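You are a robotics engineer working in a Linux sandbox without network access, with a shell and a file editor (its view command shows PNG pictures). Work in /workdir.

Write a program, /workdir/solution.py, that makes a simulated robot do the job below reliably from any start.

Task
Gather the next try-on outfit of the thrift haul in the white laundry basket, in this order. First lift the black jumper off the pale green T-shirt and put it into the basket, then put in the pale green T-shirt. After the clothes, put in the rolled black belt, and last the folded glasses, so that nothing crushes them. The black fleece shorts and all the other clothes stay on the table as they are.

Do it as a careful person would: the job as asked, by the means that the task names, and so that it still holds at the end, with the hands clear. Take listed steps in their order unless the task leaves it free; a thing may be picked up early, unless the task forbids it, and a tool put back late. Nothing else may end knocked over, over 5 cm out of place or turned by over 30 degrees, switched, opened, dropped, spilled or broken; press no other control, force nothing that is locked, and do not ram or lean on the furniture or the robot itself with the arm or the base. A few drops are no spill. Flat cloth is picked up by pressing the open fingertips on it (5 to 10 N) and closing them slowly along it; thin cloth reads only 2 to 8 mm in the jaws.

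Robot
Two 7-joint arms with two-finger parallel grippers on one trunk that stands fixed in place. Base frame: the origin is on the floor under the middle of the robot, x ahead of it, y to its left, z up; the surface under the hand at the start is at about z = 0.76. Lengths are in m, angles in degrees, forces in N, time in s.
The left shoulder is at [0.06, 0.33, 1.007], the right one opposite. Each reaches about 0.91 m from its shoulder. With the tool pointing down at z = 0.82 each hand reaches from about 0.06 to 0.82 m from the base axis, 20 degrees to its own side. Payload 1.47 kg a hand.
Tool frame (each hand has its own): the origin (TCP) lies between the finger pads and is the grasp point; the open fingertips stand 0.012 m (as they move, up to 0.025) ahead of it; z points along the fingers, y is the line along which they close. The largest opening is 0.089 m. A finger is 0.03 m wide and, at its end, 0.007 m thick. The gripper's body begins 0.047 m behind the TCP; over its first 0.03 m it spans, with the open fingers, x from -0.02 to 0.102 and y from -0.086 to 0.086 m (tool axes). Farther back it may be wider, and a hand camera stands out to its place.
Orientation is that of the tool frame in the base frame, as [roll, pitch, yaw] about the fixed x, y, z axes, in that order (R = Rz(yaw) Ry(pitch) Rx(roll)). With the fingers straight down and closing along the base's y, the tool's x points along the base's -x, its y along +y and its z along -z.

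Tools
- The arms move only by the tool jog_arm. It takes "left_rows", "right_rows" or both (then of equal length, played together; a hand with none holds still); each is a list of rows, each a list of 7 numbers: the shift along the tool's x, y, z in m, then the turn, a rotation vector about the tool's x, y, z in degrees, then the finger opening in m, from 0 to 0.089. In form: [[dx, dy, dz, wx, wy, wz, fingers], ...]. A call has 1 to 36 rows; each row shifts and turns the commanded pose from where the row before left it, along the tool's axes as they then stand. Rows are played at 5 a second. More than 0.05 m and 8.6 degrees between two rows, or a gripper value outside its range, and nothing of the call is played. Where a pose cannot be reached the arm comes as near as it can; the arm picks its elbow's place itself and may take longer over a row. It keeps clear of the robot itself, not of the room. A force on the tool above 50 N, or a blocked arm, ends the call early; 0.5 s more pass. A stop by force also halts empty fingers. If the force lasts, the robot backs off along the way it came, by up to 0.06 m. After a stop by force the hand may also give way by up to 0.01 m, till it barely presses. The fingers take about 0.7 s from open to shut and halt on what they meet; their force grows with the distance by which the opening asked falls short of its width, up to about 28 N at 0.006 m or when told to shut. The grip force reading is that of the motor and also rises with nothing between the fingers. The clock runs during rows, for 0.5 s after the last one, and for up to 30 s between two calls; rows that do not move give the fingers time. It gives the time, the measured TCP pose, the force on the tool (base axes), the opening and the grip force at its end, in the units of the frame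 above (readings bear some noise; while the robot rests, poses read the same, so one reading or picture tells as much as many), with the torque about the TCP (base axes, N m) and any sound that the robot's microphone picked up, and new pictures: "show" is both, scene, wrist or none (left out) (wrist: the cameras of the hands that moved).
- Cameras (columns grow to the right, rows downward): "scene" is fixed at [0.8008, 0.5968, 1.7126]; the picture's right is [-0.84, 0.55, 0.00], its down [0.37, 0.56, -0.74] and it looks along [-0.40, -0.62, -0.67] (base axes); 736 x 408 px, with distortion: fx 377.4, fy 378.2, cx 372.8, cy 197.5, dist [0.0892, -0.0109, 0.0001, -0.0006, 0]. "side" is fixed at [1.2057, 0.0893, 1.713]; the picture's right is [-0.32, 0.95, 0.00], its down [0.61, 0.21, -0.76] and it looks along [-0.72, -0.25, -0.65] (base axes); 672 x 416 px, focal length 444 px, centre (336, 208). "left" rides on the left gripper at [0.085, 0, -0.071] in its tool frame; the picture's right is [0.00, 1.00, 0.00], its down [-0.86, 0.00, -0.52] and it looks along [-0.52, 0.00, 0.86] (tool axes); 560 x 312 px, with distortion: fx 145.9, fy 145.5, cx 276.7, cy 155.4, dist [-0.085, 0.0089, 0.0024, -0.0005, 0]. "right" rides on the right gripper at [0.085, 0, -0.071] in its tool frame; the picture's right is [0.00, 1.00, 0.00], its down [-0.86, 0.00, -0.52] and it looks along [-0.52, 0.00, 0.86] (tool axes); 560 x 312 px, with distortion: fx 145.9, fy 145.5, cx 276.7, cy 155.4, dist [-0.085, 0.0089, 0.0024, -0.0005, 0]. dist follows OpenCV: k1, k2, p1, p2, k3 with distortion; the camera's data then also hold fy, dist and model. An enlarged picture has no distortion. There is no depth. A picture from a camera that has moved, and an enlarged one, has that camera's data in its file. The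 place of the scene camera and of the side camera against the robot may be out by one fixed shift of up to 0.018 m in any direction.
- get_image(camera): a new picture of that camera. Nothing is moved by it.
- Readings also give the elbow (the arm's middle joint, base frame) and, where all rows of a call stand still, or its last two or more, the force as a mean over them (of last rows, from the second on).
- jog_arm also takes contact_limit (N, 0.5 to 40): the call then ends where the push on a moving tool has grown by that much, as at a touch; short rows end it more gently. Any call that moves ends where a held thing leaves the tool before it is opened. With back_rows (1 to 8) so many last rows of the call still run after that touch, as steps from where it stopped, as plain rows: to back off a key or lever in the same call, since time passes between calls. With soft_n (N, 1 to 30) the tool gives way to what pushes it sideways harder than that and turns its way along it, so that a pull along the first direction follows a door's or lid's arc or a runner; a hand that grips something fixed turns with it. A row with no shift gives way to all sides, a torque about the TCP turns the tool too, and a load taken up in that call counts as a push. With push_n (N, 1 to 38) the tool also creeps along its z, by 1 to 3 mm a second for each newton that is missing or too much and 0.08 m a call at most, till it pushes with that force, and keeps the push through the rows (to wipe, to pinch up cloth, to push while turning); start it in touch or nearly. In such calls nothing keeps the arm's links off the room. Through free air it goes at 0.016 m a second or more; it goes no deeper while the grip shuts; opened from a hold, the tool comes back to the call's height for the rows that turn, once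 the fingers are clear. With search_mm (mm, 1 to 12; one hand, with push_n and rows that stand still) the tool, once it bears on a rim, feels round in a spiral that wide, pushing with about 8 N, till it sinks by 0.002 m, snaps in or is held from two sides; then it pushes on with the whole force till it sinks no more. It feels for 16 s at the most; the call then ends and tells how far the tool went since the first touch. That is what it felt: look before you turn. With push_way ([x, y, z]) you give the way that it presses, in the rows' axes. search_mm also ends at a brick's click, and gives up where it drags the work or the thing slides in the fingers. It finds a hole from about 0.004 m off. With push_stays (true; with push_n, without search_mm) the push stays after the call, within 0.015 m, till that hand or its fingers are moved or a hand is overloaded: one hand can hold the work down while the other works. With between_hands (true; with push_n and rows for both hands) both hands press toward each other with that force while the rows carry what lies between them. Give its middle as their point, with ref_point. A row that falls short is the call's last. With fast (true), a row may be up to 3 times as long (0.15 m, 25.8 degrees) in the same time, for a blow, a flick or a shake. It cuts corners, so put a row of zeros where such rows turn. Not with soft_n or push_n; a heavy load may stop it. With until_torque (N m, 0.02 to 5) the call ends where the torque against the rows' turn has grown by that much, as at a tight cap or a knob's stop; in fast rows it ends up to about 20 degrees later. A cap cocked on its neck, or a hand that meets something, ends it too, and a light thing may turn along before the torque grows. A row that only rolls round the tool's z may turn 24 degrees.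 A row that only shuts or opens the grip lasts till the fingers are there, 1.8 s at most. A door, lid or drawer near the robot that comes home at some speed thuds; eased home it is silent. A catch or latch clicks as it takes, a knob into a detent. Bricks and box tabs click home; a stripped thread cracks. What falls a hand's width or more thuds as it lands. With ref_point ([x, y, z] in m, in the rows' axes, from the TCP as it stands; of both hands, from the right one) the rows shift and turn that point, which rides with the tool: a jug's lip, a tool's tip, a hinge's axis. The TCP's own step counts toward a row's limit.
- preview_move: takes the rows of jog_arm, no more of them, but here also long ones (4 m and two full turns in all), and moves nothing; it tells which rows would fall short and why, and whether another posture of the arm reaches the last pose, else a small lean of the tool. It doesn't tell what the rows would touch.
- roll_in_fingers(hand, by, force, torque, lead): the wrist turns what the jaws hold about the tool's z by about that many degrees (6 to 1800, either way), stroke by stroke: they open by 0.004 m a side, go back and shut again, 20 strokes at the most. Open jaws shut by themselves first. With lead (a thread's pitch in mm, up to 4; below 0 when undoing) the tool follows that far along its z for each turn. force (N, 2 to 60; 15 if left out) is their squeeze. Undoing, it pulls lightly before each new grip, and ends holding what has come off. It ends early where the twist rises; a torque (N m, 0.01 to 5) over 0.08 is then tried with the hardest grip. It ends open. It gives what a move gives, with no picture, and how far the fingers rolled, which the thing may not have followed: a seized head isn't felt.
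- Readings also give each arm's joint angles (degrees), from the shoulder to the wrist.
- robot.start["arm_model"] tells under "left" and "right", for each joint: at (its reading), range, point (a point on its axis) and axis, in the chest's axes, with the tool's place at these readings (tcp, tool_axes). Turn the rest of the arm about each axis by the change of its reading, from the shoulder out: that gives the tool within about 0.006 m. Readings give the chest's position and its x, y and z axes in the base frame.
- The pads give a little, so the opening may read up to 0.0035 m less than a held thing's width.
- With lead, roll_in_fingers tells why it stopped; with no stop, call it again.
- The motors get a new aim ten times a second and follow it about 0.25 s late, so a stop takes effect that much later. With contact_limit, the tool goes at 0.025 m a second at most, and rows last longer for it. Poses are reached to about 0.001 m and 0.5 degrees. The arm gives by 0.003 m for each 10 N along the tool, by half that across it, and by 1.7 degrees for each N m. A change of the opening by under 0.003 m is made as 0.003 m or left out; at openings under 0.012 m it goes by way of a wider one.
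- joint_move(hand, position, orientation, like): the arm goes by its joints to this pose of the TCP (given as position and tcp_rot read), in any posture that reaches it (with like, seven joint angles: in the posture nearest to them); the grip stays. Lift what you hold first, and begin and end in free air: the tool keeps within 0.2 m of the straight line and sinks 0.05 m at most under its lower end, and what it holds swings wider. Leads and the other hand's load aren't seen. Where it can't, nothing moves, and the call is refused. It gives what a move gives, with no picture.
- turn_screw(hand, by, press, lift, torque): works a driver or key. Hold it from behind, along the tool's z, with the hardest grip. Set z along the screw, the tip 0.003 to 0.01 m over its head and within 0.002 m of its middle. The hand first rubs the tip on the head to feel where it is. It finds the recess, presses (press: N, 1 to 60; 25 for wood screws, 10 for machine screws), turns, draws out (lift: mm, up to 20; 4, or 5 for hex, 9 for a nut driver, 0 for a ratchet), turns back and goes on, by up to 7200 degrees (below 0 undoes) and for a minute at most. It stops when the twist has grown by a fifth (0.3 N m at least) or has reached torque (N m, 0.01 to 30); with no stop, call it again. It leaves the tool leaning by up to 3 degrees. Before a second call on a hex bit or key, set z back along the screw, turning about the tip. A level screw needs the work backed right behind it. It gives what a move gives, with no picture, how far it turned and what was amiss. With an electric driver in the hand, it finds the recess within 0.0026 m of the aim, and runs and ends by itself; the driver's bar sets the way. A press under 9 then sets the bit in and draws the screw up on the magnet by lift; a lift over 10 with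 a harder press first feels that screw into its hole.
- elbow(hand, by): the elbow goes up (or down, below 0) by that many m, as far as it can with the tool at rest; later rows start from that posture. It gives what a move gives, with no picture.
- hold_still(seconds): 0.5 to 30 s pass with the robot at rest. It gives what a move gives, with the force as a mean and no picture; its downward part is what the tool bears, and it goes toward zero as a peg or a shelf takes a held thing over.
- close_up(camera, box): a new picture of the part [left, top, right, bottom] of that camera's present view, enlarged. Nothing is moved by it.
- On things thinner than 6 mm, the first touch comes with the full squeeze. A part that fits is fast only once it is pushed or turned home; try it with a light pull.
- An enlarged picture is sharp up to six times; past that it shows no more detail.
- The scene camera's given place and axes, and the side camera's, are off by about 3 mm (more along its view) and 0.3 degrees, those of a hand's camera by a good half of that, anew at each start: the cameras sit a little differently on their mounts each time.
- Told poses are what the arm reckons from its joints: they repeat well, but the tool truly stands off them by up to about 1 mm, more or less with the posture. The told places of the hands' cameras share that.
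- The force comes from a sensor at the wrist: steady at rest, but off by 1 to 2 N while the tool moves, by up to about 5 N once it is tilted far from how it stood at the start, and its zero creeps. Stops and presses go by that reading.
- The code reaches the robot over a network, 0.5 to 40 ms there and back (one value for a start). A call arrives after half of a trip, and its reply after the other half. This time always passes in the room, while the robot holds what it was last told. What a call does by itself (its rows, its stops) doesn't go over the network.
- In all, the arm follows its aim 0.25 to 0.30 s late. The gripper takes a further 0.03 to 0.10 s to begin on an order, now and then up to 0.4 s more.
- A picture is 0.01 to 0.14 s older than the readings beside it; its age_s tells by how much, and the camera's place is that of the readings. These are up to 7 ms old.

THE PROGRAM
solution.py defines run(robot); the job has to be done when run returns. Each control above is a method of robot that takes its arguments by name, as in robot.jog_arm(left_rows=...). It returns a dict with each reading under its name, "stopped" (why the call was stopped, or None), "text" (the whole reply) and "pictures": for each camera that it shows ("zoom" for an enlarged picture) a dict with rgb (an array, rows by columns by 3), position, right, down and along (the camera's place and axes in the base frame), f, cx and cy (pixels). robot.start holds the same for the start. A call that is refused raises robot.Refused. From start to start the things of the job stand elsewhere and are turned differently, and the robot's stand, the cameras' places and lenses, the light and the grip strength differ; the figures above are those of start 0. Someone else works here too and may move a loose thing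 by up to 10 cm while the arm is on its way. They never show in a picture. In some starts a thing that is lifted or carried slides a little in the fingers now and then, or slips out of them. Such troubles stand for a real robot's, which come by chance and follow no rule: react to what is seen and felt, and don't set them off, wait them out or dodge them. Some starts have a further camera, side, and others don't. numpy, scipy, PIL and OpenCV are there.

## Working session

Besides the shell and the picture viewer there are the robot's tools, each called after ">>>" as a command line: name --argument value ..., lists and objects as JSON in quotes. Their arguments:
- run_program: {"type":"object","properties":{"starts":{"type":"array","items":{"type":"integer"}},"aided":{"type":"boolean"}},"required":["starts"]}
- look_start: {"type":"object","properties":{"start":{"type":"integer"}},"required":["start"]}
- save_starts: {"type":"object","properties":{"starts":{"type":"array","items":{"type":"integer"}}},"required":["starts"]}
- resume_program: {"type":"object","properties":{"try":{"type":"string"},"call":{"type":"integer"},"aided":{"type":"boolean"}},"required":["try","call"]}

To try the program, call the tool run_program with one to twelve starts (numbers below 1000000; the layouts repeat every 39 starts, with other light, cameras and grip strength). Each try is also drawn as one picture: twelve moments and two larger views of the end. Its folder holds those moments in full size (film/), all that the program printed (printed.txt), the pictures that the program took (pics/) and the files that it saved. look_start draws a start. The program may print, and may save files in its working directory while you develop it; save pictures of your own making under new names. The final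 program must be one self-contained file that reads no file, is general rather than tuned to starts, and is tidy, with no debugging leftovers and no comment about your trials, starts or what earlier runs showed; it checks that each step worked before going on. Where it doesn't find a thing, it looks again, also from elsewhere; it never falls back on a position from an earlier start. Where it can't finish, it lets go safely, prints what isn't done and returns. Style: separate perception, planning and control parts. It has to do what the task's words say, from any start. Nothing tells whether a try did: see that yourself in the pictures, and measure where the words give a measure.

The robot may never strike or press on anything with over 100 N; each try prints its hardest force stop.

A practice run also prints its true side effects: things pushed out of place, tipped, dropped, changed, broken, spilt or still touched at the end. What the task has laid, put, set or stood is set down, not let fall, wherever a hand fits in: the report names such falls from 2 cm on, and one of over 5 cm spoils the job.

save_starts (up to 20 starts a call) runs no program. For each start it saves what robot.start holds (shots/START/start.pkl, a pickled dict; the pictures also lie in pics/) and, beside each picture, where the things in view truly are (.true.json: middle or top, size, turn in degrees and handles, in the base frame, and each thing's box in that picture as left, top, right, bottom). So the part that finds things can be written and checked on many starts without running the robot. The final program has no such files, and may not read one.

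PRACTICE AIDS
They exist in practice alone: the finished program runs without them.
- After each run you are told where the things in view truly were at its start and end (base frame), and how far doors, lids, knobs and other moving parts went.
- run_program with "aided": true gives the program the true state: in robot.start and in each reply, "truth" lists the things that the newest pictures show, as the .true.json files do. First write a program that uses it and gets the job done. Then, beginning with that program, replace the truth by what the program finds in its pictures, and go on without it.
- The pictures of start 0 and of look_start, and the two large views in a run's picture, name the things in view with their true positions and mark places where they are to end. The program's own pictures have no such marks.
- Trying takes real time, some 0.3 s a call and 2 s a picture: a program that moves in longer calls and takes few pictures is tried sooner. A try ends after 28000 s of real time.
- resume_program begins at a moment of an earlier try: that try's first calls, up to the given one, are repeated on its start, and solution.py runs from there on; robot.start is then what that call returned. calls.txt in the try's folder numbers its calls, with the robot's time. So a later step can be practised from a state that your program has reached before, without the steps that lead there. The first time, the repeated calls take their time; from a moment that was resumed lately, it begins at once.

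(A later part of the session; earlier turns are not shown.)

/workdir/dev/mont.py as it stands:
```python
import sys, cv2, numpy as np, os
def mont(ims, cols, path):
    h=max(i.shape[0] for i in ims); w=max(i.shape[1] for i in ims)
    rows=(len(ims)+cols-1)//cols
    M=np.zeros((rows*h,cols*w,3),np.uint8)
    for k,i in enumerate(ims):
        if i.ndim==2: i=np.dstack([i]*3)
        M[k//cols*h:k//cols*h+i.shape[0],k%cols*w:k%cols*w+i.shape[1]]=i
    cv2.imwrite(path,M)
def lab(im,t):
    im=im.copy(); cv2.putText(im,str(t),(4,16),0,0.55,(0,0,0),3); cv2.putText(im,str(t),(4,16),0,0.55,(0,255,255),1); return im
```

```bash
cd /workdir && cat src/00_head.py src/10_arm.py src/20_view.py
```

```text
"""Gather a jumper, a T-shirt, a rolled belt and folded glasses in a laundry basket.

Parts: geometry and models, perception, planning, control, and the job itself.
Lengths are in m, forces in N and angles in degrees, all in the robot's base frame.
"""
import itertools
from dataclasses import dataclass, field

import cv2
import numpy as np
from scipy import ndimage, optimize
from scipy.spatial.transform import Rotation

HANDS = ("left", "right")
OTHER = {"left": "right", "right": "left"}
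OWN_SIDE = {"left": 1.0, "right": -1.0}
UP = np.array([0.0, 0.0, 1.0])
TABLE_Z = 0.76
WIDE_OPEN = 0.089


# ---------------------------------------------------------------------------
# Geometry and models
# ---------------------------------------------------------------------------

def turn_z(angle):
    c, s = np.cos(np.radians(angle)), np.sin(np.radians(angle))
    return np.array([[c, -s, 0.0], [s, c, 0.0], [0.0, 0.0, 1.0]])


def turn_y(angle):
    c, s = np.cos(np.radians(angle)), np.sin(np.radians(angle))
    return np.array([[c, 0.0, s], [0.0, 1.0, 0.0], [-s, 0.0, c]])


def heading(angle):
    """Level unit vector(s) at that angle from the base's x."""
    angle = np.radians(angle)
    return np.stack([np.cos(angle), np.sin(angle)], axis=-1)


def bearing(vector):
    return float(np.degrees(np.arctan2(vector[1], vector[0])))


def wrapped(angle, period=360.0):
    return (angle + period / 2) % period - period / 2


def at_height(xy, z):
    xy = np.asarray(xy, float)[..., :2]
    return np.concatenate([xy, np.broadcast_to(np.asarray(z, float)[..., None], xy.shape[:-1] + (1,))], axis=-1)


def distance(a, b):
    """Level distance between two points."""
    return float(np.hypot(a[0] - b[0], a[1] - b[1]))


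@dataclass
class Stance:
    """A pose with the elbow up: the fingers lean away from the shoulder, and roll is the last joint's angle."""

    point: np.ndarray
    lean: float = 0.0
    roll: float = 0.0


class ArmModel:
    """Kinematics of one arm, and spheres that cover its links and its gripper."""

    LONGEST = 0.638        # shoulder to wrist, a little short of a straight elbow
    SHORTEST = 0.165       # shoulder to wrist, a little short of a folded elbow
    TOOL_LENGTH = 0.247    # wrist to TCP, along the fingers
    WRIST_OFFSET = 0.076   # wrist to TCP, across the fingers

    def __init__(self, hand, start):
        model = start["arm_model"][hand]
        origin, axes = np.array(start["chest position"]), np.array(start["chest axes"])
        self.hand = hand
        self.at = np.array(model["at"])
        self.range = np.array(model["range"])
        self.points = origin + np.array(model["point"]) @ axes
        self.axes = np.array(model["axis"]) @ axes
        self.axes /= np.linalg.norm(self.axes, axis=1, keepdims=True)
        self.tcp = origin + np.array(model["tcp"]) @ axes
        self.tool = Rotation.from_matrix((np.array(model["tool_axes"]) @ axes).T).as_matrix()
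        self.shoulder = self.points[0]
        self._cross = np.array([np.cross(np.eye(3), axis) for axis in self.axes])
        self._cover()

    def _cover(self):
        p, a = self.points, -OWN_SIDE[self.hand] * self.axes
        upper = (p[2] - p[1]) / np.linalg.norm(p[2] - p[1])
        fore = a[4] * np.sign(a[4] @ (p[4] - p[3]))
        wrist_top = self.tcp - self.TOOL_LENGTH * self.tool[:, 2]

        def tool(x, y, z):
            return self.tcp + self.tool @ [x, y, z]

        chains = [
            (1, 0.048, [p[1], p[1] + 0.075 * a[1], p[1] + 0.075 * a[1] + 0.10 * upper, p[1] + 0.12 * upper]),
            (2, 0.046, [p[1] + 0.13 * upper, p[1] + 0.21 * upper, p[3], p[3] - 0.03 * a[3]]),
            (3, 0.046, [p[3] - 0.03 * a[3], p[3] - 0.075 * a[3], p[4] - 0.26 * fore - 0.05 * a[3],
                        p[4] - 0.24 * fore]),
            (4, 0.040, [p[4] - 0.23 * fore, p[4] - 0.15 * fore, p[4] - 0.08 * fore - 0.05 * a[5],
                        p[4] - 0.05 * a[5], p[4] + 0.01 * a[5]]),
            (5, 0.042, [p[4], wrist_top, tool(0, 0, -0.16)]),
            (6, 0.045, [tool(0, 0, -0.16), tool(0, 0, -0.10)]),
            (6, 0.025, [tool(0, -0.062, -0.065), tool(0, 0.062, -0.065)]),
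            (6, 0.030, [tool(-0.025, 0, -0.09), tool(0.075, 0, -0.085)]),
            (6, 0.016, [tool(0, -0.05, -0.03), tool(0, -0.045, 0.0)]),
            (6, 0.016, [tool(0, 0.05, -0.03), tool(0, 0.045, 0.0)]),
        ]
        spheres = []
        for link, radius, chain in chains:
            for first, last in zip(chain, chain[1:]):
                count = int(np.linalg.norm(last - first) / 0.025) + 2
                spheres += [(link, radius, centre) for centre in np.linspace(first, last, count)]
        self.sphere_link, self.sphere_radius, self._centres = (np.array(column) for column in zip(*spheres))

    def _links(self, joints):
        """Rotation and shift of every link from the model's posture, for rows of joint angles."""
        change = np.radians(np.atleast_2d(joints) - self.at)[..., None, None]
        own = np.eye(3) + np.sin(change) * self._cross + (1 - np.cos(change)) * (self._cross @ self._cross)
        own_shift = self.points - np.einsum("njab,jb->nja", own, self.points)
        turns, shifts = own.copy(), own_shift.copy()
        for j in range(1, 7):
            turns[:, j] = turns[:, j - 1] @ own[:, j]
            shifts[:, j] = shifts[:, j - 1] + np.einsum("nab,nb->na", turns[:, j - 1], own_shift[:, j])
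        return turns, shifts

    def spheres(self, joints):
        turns, shifts = self._links(joints)
        link = self.sphere_link
        return np.einsum("nsab,sb->nsa", turns[:, link], self._centres) + shifts[:, link]

    def forward(self, joints):
        """TCP and tool axes for rows of joint angles."""
        turns, shifts = self._links(joints)
        return turns[:, 6] @ self.tcp + shifts[:, 6], turns[:, 6] @ self.tool

    def polar(self, points):
        """Bearing, level distance and height of points, seen from the shoulder."""
        offset = np.asarray(points, float) - self.shoulder
        return (np.degrees(np.arctan2(offset[..., 1], offset[..., 0])),
                np.hypot(offset[..., 0], offset[..., 1]), offset[..., 2])

    def wrist(self, points, lean):
        """Place of the wrist in the arm's upright plane, with the fingers leaning outward by lean."""
        _, out, up = self.polar(points)
        s, c = np.sin(np.radians(lean)), np.cos(np.radians(lean))
        return (out - self.TOOL_LENGTH * s - self.WRIST_OFFSET * c,
                up + self.TOOL_LENGTH * c - self.WRIST_OFFSET * s)

    def fitting_lean(self, points, wish=0.0):
        """The lean nearest to the wish at which the elbow is neither stretched nor folded shut."""
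        _, out, up = self.polar(points)
        far, tool = np.hypot(out, up), np.hypot(self.TOOL_LENGTH, self.WRIST_OFFSET)
        in_line = np.degrees(np.arctan2(out, -up) - np.arctan2(self.WRIST_OFFSET, self.TOOL_LENGTH))

        def swing(span):
            return np.degrees(np.arccos(np.clip((far ** 2 + tool ** 2 - span ** 2) / (2 * far * tool), -1, 1)))

        return np.clip(wish, in_line - swing(self.LONGEST), in_line - swing(self.SHORTEST))

    def ceiling(self, points):
        """The greatest height that the TCP reaches above points."""
        reach = self.LONGEST + np.hypot(self.TOOL_LENGTH, self.WRIST_OFFSET) - 0.003
        return self.shoulder[2] + np.sqrt(np.maximum(reach ** 2 - self.polar(points)[1] ** 2, 0))

    def place(self, angle, out, z):
        """The point at a bearing and a level distance from the shoulder, at height z."""
        return at_height(self.shoulder[:2] + np.asarray(out)[..., None] * heading(angle), z)

    def stance(self, point, lean=0.0, roll=0.0):
        point = np.asarray(point, float)
        return Stance(point, float(self.fitting_lean(point, lean)), float(roll))

    def sweep(self, first, last, step=0.04, turn=7.0):
        """Points, leans and rolls of the way round the shoulder from one stance to another."""
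        ends = np.array([[*self.polar(s.point)[:2], s.point[2], s.lean, s.roll] for s in (first, last)])
        fine = np.linspace(ends[0], ends[1], 200)
        points = self.place(*fine[:, :3].T)
        leans = self.fitting_lean(points, fine[:, 3])
        turning = np.hypot(np.abs(np.diff(fine[:, 0])) + np.abs(np.diff(fine[:, 4])), np.diff(leans))
        effort = np.maximum(np.linalg.norm(np.diff(points, axis=0), axis=1) / step, turning / turn)
        effort = np.concatenate([[0.0], np.cumsum(effort + 1e-9)])
        marks = np.linspace(0, effort[-1], int(np.ceil(effort[-1])) + 1)[1:]
        table = np.column_stack([points, leans, fine[:, 4]])
        table = np.column_stack([np.interp(marks, effort, column) for column in table.T])
        return table[:, :3], table[:, 3], table[:, 4]

    def upright_joints(self, points, lean, roll):
        """Joint angles of the elbow-up posture; NaN where the pose is out of reach."""
        out, up = self.wrist(points, lean)
        upper, fore = np.hypot(0.293, 0.0525), np.hypot(0.3425, 0.0775)
        upper_set, fore_set = np.degrees(np.arctan2(0.0525, 0.293)), np.degrees(np.arctan2(0.0775, 0.3425))
        cosine = (out ** 2 + up ** 2 - upper ** 2 - fore ** 2) / (2 * upper * fore)
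        bend = np.arccos(np.where(np.abs(cosine) < 1, cosine, np.nan))
        pitch = np.arctan2(out, up) - np.arctan2(fore * np.sin(bend), upper + fore * np.cos(bend))
        second, fourth = np.degrees(pitch) - upper_set, np.degrees(bend) + upper_set + fore_set
        first = -OWN_SIDE[self.hand] * self.polar(points)[0]
        joints = np.stack(np.broadcast_arrays(first, second, 0.0, fourth, 0.0, 180 - second - fourth - lean, roll), -1)
        within = np.all((joints > self.range[:, 0] + 3) & (joints < self.range[:, 1] - 3), axis=-1)
        return np.where(within[..., None], joints, np.nan)

    def orientation(self, point, lean, roll):
        """Tool axes of the elbow-up posture; at roll 0 the camera is on the side away from the shoulder."""
        spin = OWN_SIDE[self.hand] * (roll + 180.0)
        return turn_z(self.polar(point)[0]) @ turn_y(-lean) @ turn_z(spin) @ np.diag([-1.0, 1.0, -1.0])

    def roll_for(self, point, closing):
        """The roll at which the tool's y has that bearing."""
        return wrapped(OWN_SIDE[self.hand] * (closing - 90.0 - self.polar(point)[0]) - 180.0)


@dataclass
class Basket:
    """The laundry basket: a tapered tub with rounded corners and a flat rim."""

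    centre: np.ndarray
    yaw: float

    RIM_Z = TABLE_Z + 0.27
    FLOOR_Z = TABLE_Z + 0.007
    RIM = (0.290, 0.195, 0.100)      # half length, half width, corner radius
    MOUTH = (0.268, 0.173, 0.078)
    FLOOR = (0.230, 0.135, 0.070)

    def to_base(self, local):
        return np.asarray(local) @ turn_z(self.yaw)[:2, :2].T + self.centre

    def outside(self, points, shape):
        """Level distance of points beyond a rounded rectangle round the basket's middle; negative within."""
        half_length, half_width, radius = shape
        local = np.abs((np.asarray(points, float)[..., :2] - self.centre) @ turn_z(self.yaw)[:2, :2])
        x, y = local[..., 0] - half_length + radius, local[..., 1] - half_width + radius
        return np.hypot(np.maximum(x, 0), np.maximum(y, 0)) + np.minimum(np.maximum(x, y), 0) - radius

    def gap(self, points):
        """Distance of points from the basket's walls and rim."""
        z = points[..., 2]
        share = np.clip((z - self.FLOOR_Z) / (self.RIM_Z - self.FLOOR_Z), 0, 1)
        wall_shape = [low + share * (high - low) for low, high in zip(self.FLOOR, self.MOUTH)]
        wall = np.hypot(self.outside(points, wall_shape), np.maximum(z - self.RIM_Z, 0))
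        beside = np.maximum(np.maximum(self.outside(points, self.RIM), -self.outside(points, self.MOUTH)), 0)
        return np.minimum(wall, np.hypot(beside, np.maximum(np.abs(z - self.RIM_Z + 0.01) - 0.01, 0)))


@dataclass
class Pinch:
    """A place where cloth may be pinched, with the wished bearing of the closing line."""

    point: np.ndarray
    closing: float
    cost: float = 0.0
    leeway: float = 90.0


@dataclass
class Sighting:
    """A small thing on the table: its middle, and the bearing of its length (glasses) or buckle (belt)."""

    xy: np.ndarray
    angle: float = None
    score: float = 0.0
    on_edge: bool = False


# ---------------------------------------------------------------------------
# Perception
# ---------------------------------------------------------------------------

class View:
    """One picture with its camera."""

    def __init__(self, picture):
        self.rgb = np.asarray(picture["rgb"])
        self.position = np.array(picture["position"], float)
        self.axes = np.array([picture["right"], picture["down"], picture["along"]], float)
        self.focal = np.array([picture["f"], picture.get("fy", picture["f"])], float)
        self.centre = np.array([picture["cx"], picture["cy"]], float)
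        self.dist = np.array(picture.get("dist", np.zeros(5)), float)

    def project(self, points):
        """Pixels of base points, and which of them fall in the picture."""
        local = (np.asarray(points, float) - self.position) @ self.axes.T
        depth = np.maximum(local[..., 2], 1e-3)
        x, y = np.clip(local[..., 0] / depth, -4, 4), np.clip(local[..., 1] / depth, -4, 4)
        k1, k2, p1, p2, k3 = self.dist
        r2 = x * x + y * y
        scale = 1 + r2 * (k1 + r2 * (k2 + r2 * k3))
        pixels = np.stack([x * scale + 2 * p1 * x * y + p2 * (r2 + 2 * x * x),
                           y * scale + p1 * (r2 + 2 * y * y) + 2 * p2 * x * y], axis=-1) * self.focal + self.centre
        size = np.array(self.rgb.shape[1::-1])
        limit = 1.6 * np.sum((size / 2 / self.focal) ** 2) if self.dist.any() else np.inf
        inside = (local[..., 2] > 0.02) & (r2 < limit) & np.all((pixels > 1) & (pixels < size - 2), axis=-1)
        return pixels, inside
```

```bash
cd /workdir && cat src/50_plan.py
```

```text
# ---------------------------------------------------------------------------
# Planning
# ---------------------------------------------------------------------------

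HOVER_Z = Basket.RIM_Z + 0.11      # a hand with a small thing in it passes over the rim here
GRASP_Z = TABLE_Z + 0.030          # shut fingertips then stand just clear of the table
MAX_ROLL = 150.0
REST_JOINTS = {                    # an idle arm waits on its own side, with the basket in its camera
    "left": np.array([-25.0, -15.0, -29.0, 68.0, 15.0, 129.0, -17.0]),
    "right": np.array([0.0, -19.0, -63.0, 55.0, 2.0, 121.0, -36.0]),
}


@dataclass
class Grasp:
    """One way to take a small thing; the load's spheres are given in the base frame."""

    xy: np.ndarray
    closing: float
    opening: float
    load: list
    cost: float = 0.0


@dataclass
class Plan:
    """Which hand takes a thing where, and where it lets go of it."""

    hand: str
    take: Stance
    put: Stance
    cost: float
    entry: Stance = None
    grasp: Grasp = None
    into_basket: bool = True


def shortfall(value, wanted, unit):
    """A cost that grows with the square of how far a value stays under the wanted one."""
    return (np.maximum(wanted - value, 0) / unit) ** 2


def grasps_of_belt(belt):
    """The roll is as wide as the jaws, so it is taken by its wall, with one finger in its hole."""
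    load = [(at_height(belt.xy, TABLE_Z + 0.02), 0.045)]
    if belt.angle is not None:
        load.append((at_height(belt.xy + 0.065 * heading(belt.angle), TABLE_Z + 0.02), 0.022))
    grasps = []
    for side in np.arange(0.0, 360.0, 15.0):
        from_buckle = 180.0 if belt.angle is None else abs(wrapped(side - belt.angle))
        if from_buckle > 65:
            grasps.append(Grasp(belt.xy + 0.030 * heading(side), side, 0.052, load, shortfall(from_buckle, 120, 80)))
    return grasps


def grasps_across(thing, half_length):
    """A long thing is taken across its middle."""
    load = [(at_height(thing.xy + along * (half_length - 0.02) * heading(thing.angle), TABLE_Z + 0.02), 0.028)
            for along in (-1, 0, 1)]
    return [Grasp(thing.xy, thing.angle + 90.0, 0.080, load)]


class Planner:
    """Chooses the hand and its stances so that every link keeps clear of the basket."""

    MARGIN = 0.015

    def __init__(self, models, basket=None):
        self.models = models
        self.basket = basket

    def joint_clearance(self, hand, joints, load=()):
        """Least gap to the basket for rows of joint angles; the load's spheres are in the tool frame."""
        model = self.models[hand]
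        gaps = np.full(len(joints), -1.0)
        valid = ~np.isnan(joints).any(axis=1)
        if valid.any():
            gap = (self.basket.gap(model.spheres(joints[valid])) - model.sphere_radius).min(axis=1)
            if len(load):
                tcp, tool = model.forward(joints[valid])
                for centre, radius in load:
                    gap = np.minimum(gap, self.basket.gap(tcp + tool @ centre) - radius)
            gaps[valid] = gap
        return gaps

    def clearance(self, hand, points, leans, rolls, load=()):
        return self.joint_clearance(hand, self.models[hand].upright_joints(points, leans, rolls).reshape(-1, 7), load)

    def way_clearance(self, hand, first, last, load=()):
        return self.clearance(hand, *self.models[hand].sweep(first, last, step=0.02), load).min()

    def column_clearance(self, hand, points, leans, rolls, load=()):
        """Least gap while the hand comes straight down to each of the points from above the rim."""
        model = self.models[hand]
        points = np.atleast_2d(points)
        leans, rolls = np.broadcast_to(leans, len(points)), np.broadcast_to(rolls, len(points))
        gaps = self.clearance(hand, points, leans, rolls, load)
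        for z in np.arange(points[:, 2].min() + 0.04, HOVER_Z, 0.04):
            live = gaps > 0
            above = at_height(points[live], np.maximum(z, points[live, 2]))
            gaps[live] = np.minimum(gaps[live], self.clearance(hand, above, model.fitting_lean(above, leans[live]),
                                                               rolls[live], load))
        return gaps

    def basket_spots(self):
        """Places within the basket, and how far each is from its mouth's edge."""
        spots = self.basket.to_base(np.mgrid[-0.18:0.181:0.015, -0.075:0.076:0.015].reshape(2, -1).T)
        return spots, -self.basket.outside(spots, Basket.MOUTH)

    def viewpoint(self, hand, target, z):
        """A stance at height z from which the hand's camera looks as steeply as it can at the target."""
        model = self.models[hand]
        angle, far, _ = model.polar(target)
        out, lean = (axis.ravel() for axis in np.meshgrid(np.arange(0.22, 0.72, 0.01), np.arange(0.0, 80.0, 2.0)))
        points = model.place(np.full_like(out, angle), out, z)
        s, c = np.sin(np.radians(lean)), np.cos(np.radians(lean))
        slant = np.degrees(np.arctan2(far - out + 0.071 * s - 0.085 * c, z + 0.071 * c + 0.085 * s - target[2]))
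        cost = (slant / 15) ** 2 + ((slant - lean + 12) / 4) ** 2 + (lean / 60) ** 2
        cost[np.abs(model.fitting_lean(points, lean) - lean) > 0.01] = np.inf
        best = np.argmin(cost)
        return Stance(points[best], lean[best], 0.0)

    def garment(self, pinches, hang):
        """The cheapest plan that pinches a garment, lifts it over the rim and lowers it into the basket."""
        plans = []
        for hand in HANDS:
            take, laying = self._pinch(hand, pinches), self.laying(hand, hang)
            if take and laying:
                plans.append(Plan(hand, take[0], laying[1], take[1] + laying[2], entry=laying[0]))
        return min(plans, key=lambda plan: plan.cost, default=None)

    def _pinch(self, hand, pinches):
        model, options = self.models[hand], []
        for pinch in pinches:
            least = float(model.fitting_lean(pinch.point))
            wished = wrapped(model.roll_for(pinch.point, pinch.closing), 180.0)
            for lean, roll in itertools.product((least, least + 8), (wished, 0.0, -45.0, 45.0, 90.0, -90.0)):
                uneven = abs(lean * np.sin(np.radians(roll)))
                askew = abs(wrapped(roll - wished, 180.0))
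                if abs(lean) < 36 and uneven < 4 and askew <= pinch.leeway:
                    options.append((*pinch.point, lean, roll, pinch.cost + (lean / 16) ** 2 + (askew / 70) ** 2))
        if not options:
            return None
        options = np.array(options)
        points, leans, rolls, cost = options[:, :3], options[:, 3], options[:, 4], options[:, 5]
        gaps = self.column_clearance(hand, at_height(points, np.where(points[:, 2] > Basket.RIM_Z, HOVER_Z, points[:, 2])),
                                     leans, rolls)
        cost = np.where(gaps > self.MARGIN, cost + shortfall(gaps, 0.04, 0.025), np.inf)
        best = np.argmin(cost)
        return (Stance(points[best], leans[best], rolls[best]), cost[best]) if np.isfinite(cost[best]) else None

    def laying(self, hand, hang):
        """The high stance over the basket, the low one within it, and their cost, for a garment that long."""
        model = self.models[hand]
        spots, depth = self.basket_spots()
        off_middle = np.linalg.norm(spots - self.basket.centre, axis=1)
        wanted = Basket.RIM_Z + hang
        tops = np.minimum(model.ceiling(at_height(spots, 0.0)), wanted + 0.06)
        entry_cost = shortfall(tops, wanted, 0.05) + shortfall(depth, 0.16, 0.05) + (off_middle / 0.4) ** 2
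        first = np.argmin(entry_cost)
        if tops[first] < wanted - 0.15:
            return None
        entry = model.stance(at_height(spots[first], tops[first]))
        points = at_height(spots, Basket.FLOOR_Z + 0.09)
        leans = model.fitting_lean(points)
        options = []
        for roll in (0.0, -45.0, 45.0):
            gaps = self.column_clearance(hand, points, leans, roll)
            cost = (shortfall(depth, 0.17, 0.04) + (off_middle / 0.15) ** 2 + (leans / 30) ** 2 + (roll / 120) ** 2
                    + shortfall(gaps, 0.035, 0.02))
            options += [(cost[i], Stance(points[i], leans[i], roll)) for i in np.flatnonzero(gaps > self.MARGIN)]
        if not options:
            return None
        cost, put = min(options, key=lambda option: option[0])
        return entry, put, entry_cost[first] + cost

    def small_thing(self, grasps, taken, free_table):
        """The cheapest plan for a belt or glasses: into the basket, or else to where the other hand takes over."""
        takes = {hand: self._take(hand, grasps) for hand in HANDS}
        plans = [self.setting(hand, *take, taken) for hand, take in takes.items() if take]
        best = min((plan for plan in plans if plan), key=lambda plan: plan.cost, default=None)
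        if best and best.cost < 5:
            return best
        relays = [self._relay(hand, *take, free_table) for hand, take in takes.items()
                  if take and hand == "left"]
        return min((plan for plan in relays + [best] if plan), key=lambda plan: plan.cost, default=None)

    def _take(self, hand, grasps):
        model, options = self.models[hand], []
        for grasp in grasps:
            point = at_height(grasp.xy, GRASP_Z)
            lean = float(model.fitting_lean(point))
            for roll in (model.roll_for(point, grasp.closing), model.roll_for(point, grasp.closing + 180.0)):
                uneven = abs(lean * np.sin(np.radians(roll)))
                if abs(roll) < MAX_ROLL and abs(lean) < 20 and uneven < 8:
                    options.append((Stance(point, lean, roll), grasp,
                                    grasp.cost + (lean / 10) ** 2 + (uneven / 4) ** 2 + (roll / 200) ** 2))
        if not options:
            return None
        stances = [option[0] for option in options]
        gaps = self.column_clearance(hand, [s.point for s in stances], [s.lean for s in stances],
                                     [s.roll for s in stances])
        options = [(stance, grasp, cost + shortfall(gap, 0.04, 0.02))
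                   for (stance, grasp, cost), gap in zip(options, gaps) if gap > self.MARGIN]
        return min(options, key=lambda option: option[2], default=None)

    def load_in_tool(self, hand, take, grasp):
        tool = self.models[hand].orientation(take.point, take.lean, take.roll)
        return [(tool.T @ (centre - take.point), radius) for centre, radius in grasp.load]

    def setting(self, hand, take, grasp, take_cost, taken):
        """The plan that sets a held thing down in the basket, level and apart from what was set there before."""
        model = self.models[hand]
        load = self.load_in_tool(hand, take, grasp)
        spots, _ = self.basket_spots()
        points = at_height(spots, Basket.FLOOR_Z + 0.035)
        apart = np.min([np.linalg.norm(spots - spot, axis=1) for spot in taken] or [np.ones(len(spots))], axis=0)
        leans = model.fitting_lean(points, take.lean)
        best = None
        for roll in np.append(np.arange(-135.0, 136.0, 45.0), take.roll):
            tilt = np.abs(leans * np.exp(1j * np.radians(roll)) - take.lean * np.exp(1j * np.radians(take.roll)))
            usable = np.flatnonzero((tilt < 15) & (apart > 0.11))
            if not len(usable):
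                continue
            gaps = self.column_clearance(hand, points[usable], leans[usable], roll, load)
            cost = (take_cost + (tilt[usable] / 8) ** 2 + shortfall(gaps, 0.04, 0.02) + ((roll - take.roll) / 400) ** 2
                    + shortfall(apart[usable], 0.16, 0.04) + self._crowding(points[usable], taken))
            cost[gaps < self.MARGIN] = np.inf
            i = np.argmin(cost)
            if np.isfinite(cost[i]) and (best is None or cost[i] < best.cost):
                best = Plan(hand, take, Stance(points[usable[i]], leans[usable[i]], roll), cost[i], grasp=grasp)
        return best

    def _crowding(self, points, taken):
        """The first small thing leaves the basket's left part, which both hands reach, to the second."""
        if taken:
            return (np.linalg.norm(points[:, :2] - self.basket.centre, axis=1) / 0.4) ** 2
        from_left = self.models["left"].polar(points)[1] - self.models["left"].polar(at_height(self.basket.centre, 0.0))[1]
        return shortfall(from_left, 0.05, 0.15)

    def _relay(self, hand, take, grasp, take_cost, free_table):
        """The plan that sets a thing on a free part of the table, turned so that the other hand takes it well."""
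        if not len(free_table):
            return None
        giver, taker = self.models[hand], self.models[OTHER[hand]]
        points = at_height(free_table, GRASP_Z)
        leans, taker_leans = giver.fitting_lean(points, take.lean), taker.fitting_lean(points)
        rolls = np.array([wrapped(giver.roll_for(p, taker.polar(p)[0] + 90.0), 180.0) for p in points])
        tilt = np.abs(leans * np.exp(1j * np.radians(rolls)) - take.lean * np.exp(1j * np.radians(take.roll)))
        gaps = np.minimum(self.column_clearance(hand, points, leans, rolls, self.load_in_tool(hand, take, grasp)),
                          self.column_clearance(OTHER[hand], points, taker_leans, 0.0))
        cost = (take_cost + 4 + (tilt / 8) ** 2 + (taker_leans / 8) ** 2 + shortfall(gaps, 0.06, 0.03)
                + shortfall(-taker.polar(points)[1], -0.6, 0.15))
        cost[(gaps < self.MARGIN + 0.005) | (tilt > 15) | (np.abs(taker_leans) > 15)] = np.inf
        i = np.argmin(cost)
        if not np.isfinite(cost[i]):
            return None
        return Plan(hand, take, Stance(points[i], leans[i], rolls[i]), cost[i], grasp=grasp, into_basket=False)
```

```bash
cd /workdir && cat src/60_control.py src/70_job.py
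```

```text
# ---------------------------------------------------------------------------
# Control
# ---------------------------------------------------------------------------

class Trouble(Exception):
    """A step did not work; the job looks again and tries anew."""


class Slipped(Trouble):
    """What the hand held is no longer in it."""


class Rig:
    """The link to the robot: its newest readings and its cameras."""

    def __init__(self, robot):
        self.robot = robot
        self.reading = robot.start
        self.fixed_cameras = [name for name in ("scene", "side") if name in robot.start["pictures"]]

    def act(self, tool, **arguments):
        self.reading = getattr(self.robot, tool)(**arguments)
        return self.reading["stopped"]

    def picture(self, camera):
        return self.robot.get_image(camera=camera)["pictures"][camera]

    def close_up(self, camera, box):
        return self.robot.close_up(camera=camera, box=[int(edge) for edge in box])["pictures"]["zoom"]


class Arm:
    """Moves one arm through stances and works its gripper."""

    def __init__(self, rig, model):
        self.rig, self.model, self.hand = rig, model, model.hand
        self.opening = WIDE_OPEN
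        self.empty_below = None       # while holding: the width under which the jaws count as empty
        self.stance = Stance(self.point, 0.0, self.joints[6])

    def _read(self, name):
        return np.array(self.rig.reading[f"{self.hand}_{name}"])

    @property
    def point(self):
        return self._read("position")

    @property
    def tool(self):
        return Rotation.from_euler("xyz", self._read("tcp_rot"), degrees=True).as_matrix()

    @property
    def joints(self):
        return self._read("joint angles")

    @property
    def width(self):
        return float(self._read("opening"))

    @property
    def lift_force(self):
        return float(self._read("wrist_force")[2])

    def _check_hold(self):
        if self.empty_below is not None and self.width < self.empty_below:
            self.empty_below = None
            raise Slipped(f"the {self.hand} hand is empty")

    def _play(self, rows, **options):
        """Plays rows; tells why they were stopped, if they were."""
        stopped = None
        for part in np.array_split(np.asarray(rows, float), -(-len(rows) // 36)):
            stopped = self.rig.act("jog_arm", **{f"{self.hand}_rows": part.tolist()}, **options)
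            if stopped:
                break
        return stopped

    def _rows(self, stances, step, turn):
        point, tool, first, rows = self.point, self.tool, self.stance, []
        for last in stances:
            for aim, lean, roll in zip(*self.model.sweep(first, last, step, turn)):
                aim_tool = self.model.orientation(aim, lean, roll)
                rotation = Rotation.from_matrix(tool.T @ aim_tool).as_rotvec(degrees=True)
                parts = int(max(np.linalg.norm(aim - point) / 0.049, np.linalg.norm(rotation) / 8.5)) + 1
                shift = (aim - point) / parts
                for _ in range(parts):
                    rows.append([*(tool.T @ shift), *(rotation / parts), self.opening])
                    tool = tool @ Rotation.from_rotvec(rotation / parts, degrees=True).as_matrix()
                point = aim
            first = last
        return rows

    def _note_stance(self):
        """Takes the stance from the readings, after a move that did not end where it was aimed."""
        level = turn_z(-self.model.polar(self.point)[0]) @ self.tool
        lean = np.degrees(np.arctan2(level[0, 2], -level[2, 2]))
        closing = (turn_y(lean) @ level)[:, 1]
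        roll = OWN_SIDE[self.hand] * (bearing(closing) - 90.0) - 180.0
        self.stance = Stance(self.point, float(lean), float(self.joints[6] + wrapped(roll - self.joints[6])))

    def glide(self, *stances, step=0.04, turn=7.0):
        """Goes through the stances on ways round the shoulder."""
        stopped = self._play(self._rows(stances, step, turn))
        self._arrive(stances[-1], stopped)

    def _arrive(self, stance, stopped):
        missed = np.linalg.norm(self.point - stance.point) > 0.025
        self.stance = stance
        if stopped or missed:
            self._note_stance()
            self.rig.act("hold_still", seconds=0.5)
        self._check_hold()
        if missed:
            raise Trouble(f"the {self.hand} hand did not get where it was sent ({stopped or 'it fell short'})")

    def swing_to_joints(self, joints):
        """Goes by the joints through free air; tells whether the robot accepted that."""
        tcp, tool = self.model.forward(joints)
        try:
            stopped = self.rig.act("joint_move", hand=self.hand, position=tcp[0].tolist(), like=list(map(float, joints)),
                                   orientation=Rotation.from_matrix(tool[0]).as_euler("xyz", degrees=True).tolist())
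        except self.rig.robot.Refused:
            return False
        self._note_stance()
        self._arrive(Stance(tcp[0], self.stance.lean, self.stance.roll), stopped)
        return True

    def swing(self, stance):
        joints = self.model.upright_joints(stance.point, stance.lean, stance.roll)
        if np.isnan(joints).any() or not self.swing_to_joints(joints):
            return False
        self.stance = stance
        return True

    def straighten(self):
        """Brings the elbow back up where gliding has let it drift aside."""
        if np.abs(self.joints[[2, 4]]).max() > 12 and not self.swing(self.stance):
            self.rig.act("elbow", hand=self.hand, by=0.2)

    def rise(self, z, step=0.04):
        self.glide(self.model.stance(at_height(self.stance.point, z), self.stance.lean, self.stance.roll), step=step)

    def feel_down(self, z, force):
        """Sinks straight down to height z at most; tells whether it met that force on the way."""
        drop = self.point[2] - z
        count = max(1, int(np.ceil(drop / 0.005)))
        row = [*(self.tool.T @ (-UP * drop / count)), 0.0, 0.0, 0.0, self.opening]
        stopped = self._play([row] * count, contact_limit=force)
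        self.stance = Stance(self.point, self.stance.lean, self.stance.roll)
        self._check_hold()
        return bool(stopped)

    def set_jaws(self, opening, rows=1):
        openings = np.linspace(min(self.width, WIDE_OPEN), opening, rows + 1)[1:].clip(0, WIDE_OPEN)
        self.opening, self.empty_below = opening, None
        self._play([[0.0] * 6 + [each] for each in openings])

    def grip(self, least, most):
        """Shuts the jaws on a thing and checks that they hold something of a fitting width."""
        self.set_jaws(0.0, rows=2)
        self._hold(least, most)

    def pinch_cloth(self, force):
        """Presses the open fingertips on cloth and draws them together along it."""
        openings = [WIDE_OPEN] * 4 + list(np.linspace(0.08, 0.0, 9)) + [0.0]
        self.opening = 0.0
        self._play([[0.0] * 6 + [each] for each in openings], push_n=force, push_way=(self.tool.T @ -UP).tolist())
        self.stance = Stance(self.point, self.stance.lean, self.stance.roll)
        self._hold(0.0012, 0.045)

    def _hold(self, least, most):
        if not least < self.width < most:
            raise Trouble(f"the {self.hand} jaws shut to {self.width:.3f} m")
        self.empty_below = least


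# ---------------------------------------------------------------------------
# The job
# ---------------------------------------------------------------------------

class Job:
    def __init__(self, robot):
        self.rig = Rig(robot)
        self.models = {hand: ArmModel(hand, robot.start) for hand in HANDS}
        self.arms = {hand: Arm(self.rig, self.models[hand]) for hand in HANDS}
        self.planner = Planner(self.models)
        self.taken = []

    # -- travelling ---------------------------------------------------------

    def clear_rim(self, arm):
        if arm.point[2] < HOVER_Z - 0.01:
            arm.rise(HOVER_Z)

    def travel(self, arm, stance, load=()):
        """Rises over the rim, then goes over to a stance that is itself above the rim."""
        self.clear_rim(arm)
        goal = arm.model.upright_joints(stance.point, stance.lean, stance.roll)
        if np.abs(goal - arm.joints).max() < 1.5:
            return
        way = np.linspace(arm.joints, goal, 25)
        if self.planner.joint_clearance(arm.hand, way, load).min() < Planner.MARGIN or not arm.swing(stance):
            arm.glide(stance)
            arm.straighten()

    def rest(self, hand):
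        arm = self.arms[hand]
        self.clear_rim(arm)
        if np.abs(arm.joints - REST_JOINTS[hand]).max() > 8 and not arm.swing_to_joints(REST_JOINTS[hand]):
            arm.glide(arm.model.stance(arm.model.forward(REST_JOINTS[hand])[0][0], 20.0, 0.0))

    def take_turn(self, hand):
        """Sends the other hand out of the way and gives the one whose turn it is."""
        self.rest(OTHER[hand])
        return self.arms[hand]

    # -- clothes ------------------------------------------------------------

    def carry_garment(self, plan, garment):
        arm, model = self.take_turn(plan.hand), self.models[plan.hand]
        take = plan.take
        self.travel(arm, model.stance(at_height(take.point, HOVER_Z), take.lean, take.roll))
        arm.glide(Stance(take.point + 0.06 * UP, take.lean, take.roll))
        if not arm.feel_down(TABLE_Z + 0.004, 3.0):
            raise Trouble("the fingertips felt nothing")
        arm.pinch_cloth(garment.press)
        self.note('pinched', arm)
        off_table = min(TABLE_Z + garment.hang + 0.05, model.ceiling(arm.point))
        arm.rise(arm.point[2] + 0.12, step=0.02)
        arm.glide(model.stance(at_height(arm.point, off_table), take.lean, take.roll), step=0.03)
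        self.note('lifted', arm)
        angle, out, _ = model.polar(arm.point)
        entry = plan.entry
        aloft = model.stance(model.place(angle, min(out, model.polar(entry.point)[1]), entry.point[2]), 0.0, 0.0)
        arm.glide(aloft, step=0.03)
        self.watch_basket(OTHER[plan.hand])
        arm.glide(entry, step=0.03)
        self.note('entry', arm)
        put = plan.put
        arm.glide(model.stance(at_height(put.point, HOVER_Z + 0.04), put.lean, put.roll), step=0.03)
        arm.straighten()
        arm.glide(Stance(at_height(put.point, 0.95), put.lean, put.roll), step=0.03)
        self.note('low', arm)
        arm.feel_down(put.point[2], 4.0)
        self.note('down', arm)
        arm.set_jaws(WIDE_OPEN)
        self.clear_rim(arm)
        self.note('free', arm)

    # -- belt and glasses ---------------------------------------------------

    def carry_small(self, plan, kind):
        arm, model = self.take_turn(plan.hand), self.models[plan.hand]
        take, put = plan.take, plan.put
        load = self.planner.load_in_tool(plan.hand, take, plan.grasp)
        self.travel(arm, model.stance(at_height(take.point, HOVER_Z), take.lean, take.roll))
        arm.glide(model.stance(at_height(take.point, 0.92), take.lean, take.roll))
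        self.last_look(arm, take.point)
        arm.opening = plan.grasp.opening
        arm.glide(Stance(at_height(take.point, TABLE_Z + 0.075), take.lean, take.roll), step=0.03)
        if arm.feel_down(GRASP_Z, 4.0):
            self.note('touched', arm)
        arm.grip(*kind.width)
        self.note('gripped', arm)
        arm.rise(arm.point[2] + 0.05, step=0.015)
        self.note('up', arm)
        self.rig.picture(arm.hand)
        self.travel(arm, model.stance(at_height(put.point, HOVER_Z), put.lean, put.roll), load)
        self.note('over', arm)
        self.rig.picture(arm.hand)
        arm.glide(Stance(at_height(put.point, 0.95 if plan.into_basket else GRASP_Z + 0.025), put.lean, put.roll), step=0.03)
        arm.feel_down(TABLE_Z + 0.015, 2.5)
        self.note('down', arm)
        arm.set_jaws(plan.grasp.opening - 0.005, rows=2)
        arm.rise(arm.point[2] + 0.06, step=0.015)
        self.note('free', arm)
        self.rig.picture(arm.hand)
        self.clear_rim(arm)
        arm.opening = WIDE_OPEN
        if plan.into_basket:
            self.taken.append(put.point[:2])
```

```bash
cd /workdir && cat dev/spy.py dev/aided.py dev/lib.py dev/m.py
```

```text
import json
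class Spy:
    """dev only: logs every call, with the truth where given"""
    def __init__(self, robot):
        self._r = robot; self.start = robot.start; self.Refused = robot.Refused; self.n = 0
        self.truth = {t['name']: t for t in robot.start.get('truth', [])}
        self.f = open('calls.jsonl', 'w'); self.logf = open('log.txt', 'w')
    def log(self, *a): print(self.n, *a, file=self.logf, flush=True)
    def __getattr__(self, name):
        def call(**k):
            self.n += 1
            try: r = getattr(self._r, name)(**k)
            except self.Refused as e:
                self.log('REFUSED', name, str(e)[:200]); raise
            for t in r.get('truth', []): self.truth[t['name']] = t
            d = {a: b for a, b in r.items() if a not in ('pictures', 'text')}
            d.update(n=self.n, tool=name, args={a: b for a, b in k.items() if 'rows' not in a})
            print(json.dumps(d, default=lambda o: np.asarray(o).tolist()), file=self.f, flush=True)
            if r.get('stopped') and 'changed by as much' not in r['stopped']: self.log('STOPPED', r['stopped'])
            for a in r:
                if 'reach' in a or 'sound' in a or 'short' in a: self.log('NOTE', a, r[a])
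            return r
        return call


@dataclass
class Kind:
    name: str
    hang: float = 0
    press: float = 0
    width: tuple = ()

class AJob(Job):
    def note(self, tag, arm):
        self.rig.robot.log(tag, arm.hand, 't', self.rig.reading['clock'], arm.point.round(3).tolist(), 'lean %.0f roll %.0f' % (arm.stance.lean, arm.stance.roll), 'w', arm.width, 'F', arm.lift_force, 'g', float(arm._read('grasp_force')), 'sw', arm.joints[[2, 4]].tolist())
        if tag in ('entry', 'down'): self.rig.picture('scene')
    def T(self, n): return self.rig.robot.truth[n]
    def watch_basket(self, hand):
        self.rig.picture(hand); self.rig.picture('scene'); self.setb()
    def setb(self):
        b = self.T('laundry basket'); self.planner.basket = Basket(np.array(b['centre'][:2]), b['yaw'])
    def zoom(self, hand, p, half):
        m = self.arms[hand]; R = m.tool; d = dict(self.rig.robot.start['pictures'][hand])
        d.update(position=m.point + R @ [.085, 0, -.071], right=R @ [0, 1, 0], down=R @ [-.857, 0, -.515], along=R @ [-.515, 0, .857])
        v = View(d); c = v.project(p)[0]; w = max(47, half * v.focal[0] / ((p - v.position) @ v.axes[2])); h = w * 312 / 560
        c = np.clip(c, [w, h], [560 - w, 312 - h])
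        self.rig.close_up(hand, [c[0] - w, c[1] - h, c[0] + w, c[1] + h])
    def last_look(self, arm, p):
        self.zoom(arm.hand, p, 0.17)
    def look(self, hand, p, z, half):
        self.travel(self.arms[hand], self.planner.viewpoint(hand, p, z)); self.rig.picture(hand)
        if half: self.zoom(hand, p, half)
    def run(self):
        self.setb(); log = self.rig.robot.log
        mid = lambda: at_height(self.planner.basket.centre, 0.95)
        self.look('right', mid(), 1.38, 0); self.rest('right')
        c0 = np.array(self.T('black jumper')['centre'])
        self.look('left', c0 - [.12, 0, 0], 1.32, 0.55)
        for kind, z, off in [(Kind('black jumper', .55, 9.0), .80, (-.01, .02)), (Kind('pale green T-shirt', .45, 8.0), .775, (0, 0))]:
            c = np.array(self.T(kind.name)['centre'][:2]) + off
            pins = [Pinch(at_height(c + (dx, dy), z), 90., (np.hypot(dx, dy) / .06) ** 2) for dx in (-.08, -.04, 0) for dy in (-.06, -.03, 0)]
            plan = self.planner.garment(pins, kind.hang); log(kind.name, plan)
            self.carry_garment(plan, kind)
            self.look(plan.hand, mid(), 1.36, 0); self.setb(); log(self.T(kind.name))
            if plan.hand == 'right': self.rest('right')
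            self.look('left', c0 - [.12, 0, 0], 1.30, 0.5)
        free = np.mgrid[-.2:.02:.02, -.12:.15:.02].reshape(2, -1).T + c0[:2]
        for kind in [Kind('rolled belt', width=(.012, .035)), Kind('folded glasses', width=(.003, .06))]:
            for k in range(3):
                self.rig.picture('left'); self.rig.picture('scene')
                t = self.T(kind.name); c = np.array(t['centre'][:2])
                g = grasps_of_belt(Sighting(c - 0.02 * heading(t['yaw']), t['yaw'])) if 'belt' in kind.name else grasps_across(Sighting(c, t['yaw']), .07)
                plan = self.planner.small_thing(g, self.taken, free); log(kind.name, t, plan.hand, plan.take, plan.put, plan.into_basket)
                try: self.carry_small(plan, kind)
                except Trouble as e:
                    log('TROUBLE', e); a = self.arms[plan.hand]; a.set_jaws(WIDE_OPEN); self.clear_rim(a); self.rig.picture(plan.hand); continue
                log(self.T(kind.name))
                if plan.into_basket: break
        self.look(plan.hand, mid(), 1.3, 0.5)

def run(robot):
    job = AJob(Spy(robot))
    try: job.run()
    except Trouble as e:
        print('TROUBLE', e); job.rig.picture('scene'); job.rig.picture('left'); job.rig.picture('right')
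import glob, pickle, json, sys, os
sys.path.insert(0,'/workdir/dev')
from mont import *
for f in sorted(glob.glob('/workdir/src/*.py')): exec(compile(open(f).read(), f, 'exec'))
STARTS=[i for i in range(40) if i!=31]
def shot(i): return pickle.load(open(f'/workdir/shots/{i}/start.pkl','rb'))
def truth(i):
    th={}
    for f in glob.glob(f'/workdir/shots/{i}/pics/*.true.json'):
        for t in json.load(open(f))['things']: th[t['name']]=t
    return th
def load_pic(path):
    d=json.load(open(path[:-4]+'.json')); d['rgb']=cv2.imread(path)[...,::-1].copy(); return d
"""m.py DIR cols width names... -> out/a.png"""
import sys, os; sys.path.insert(0,'/workdir/dev')
from mont import *
import glob
d=sys.argv[1]; cols=int(sys.argv[2]); w=int(sys.argv[3])
if os.path.exists('/workdir/out/a.png'): os.remove('/workdir/out/a.png')
fs=[f for n in sys.argv[4:] for f in sorted(glob.glob(f'{d}/{n}*.png'))]
ims=[]
for f in fs:
    im=cv2.imread(f); ims.append(lab(cv2.resize(im,(w,int(w*im.shape[0]/im.shape[1])),interpolation=cv2.INTER_AREA),os.path.basename(f)[:-4]))
mont(ims,cols,'/workdir/out/a.png'); print(len(fs))
```

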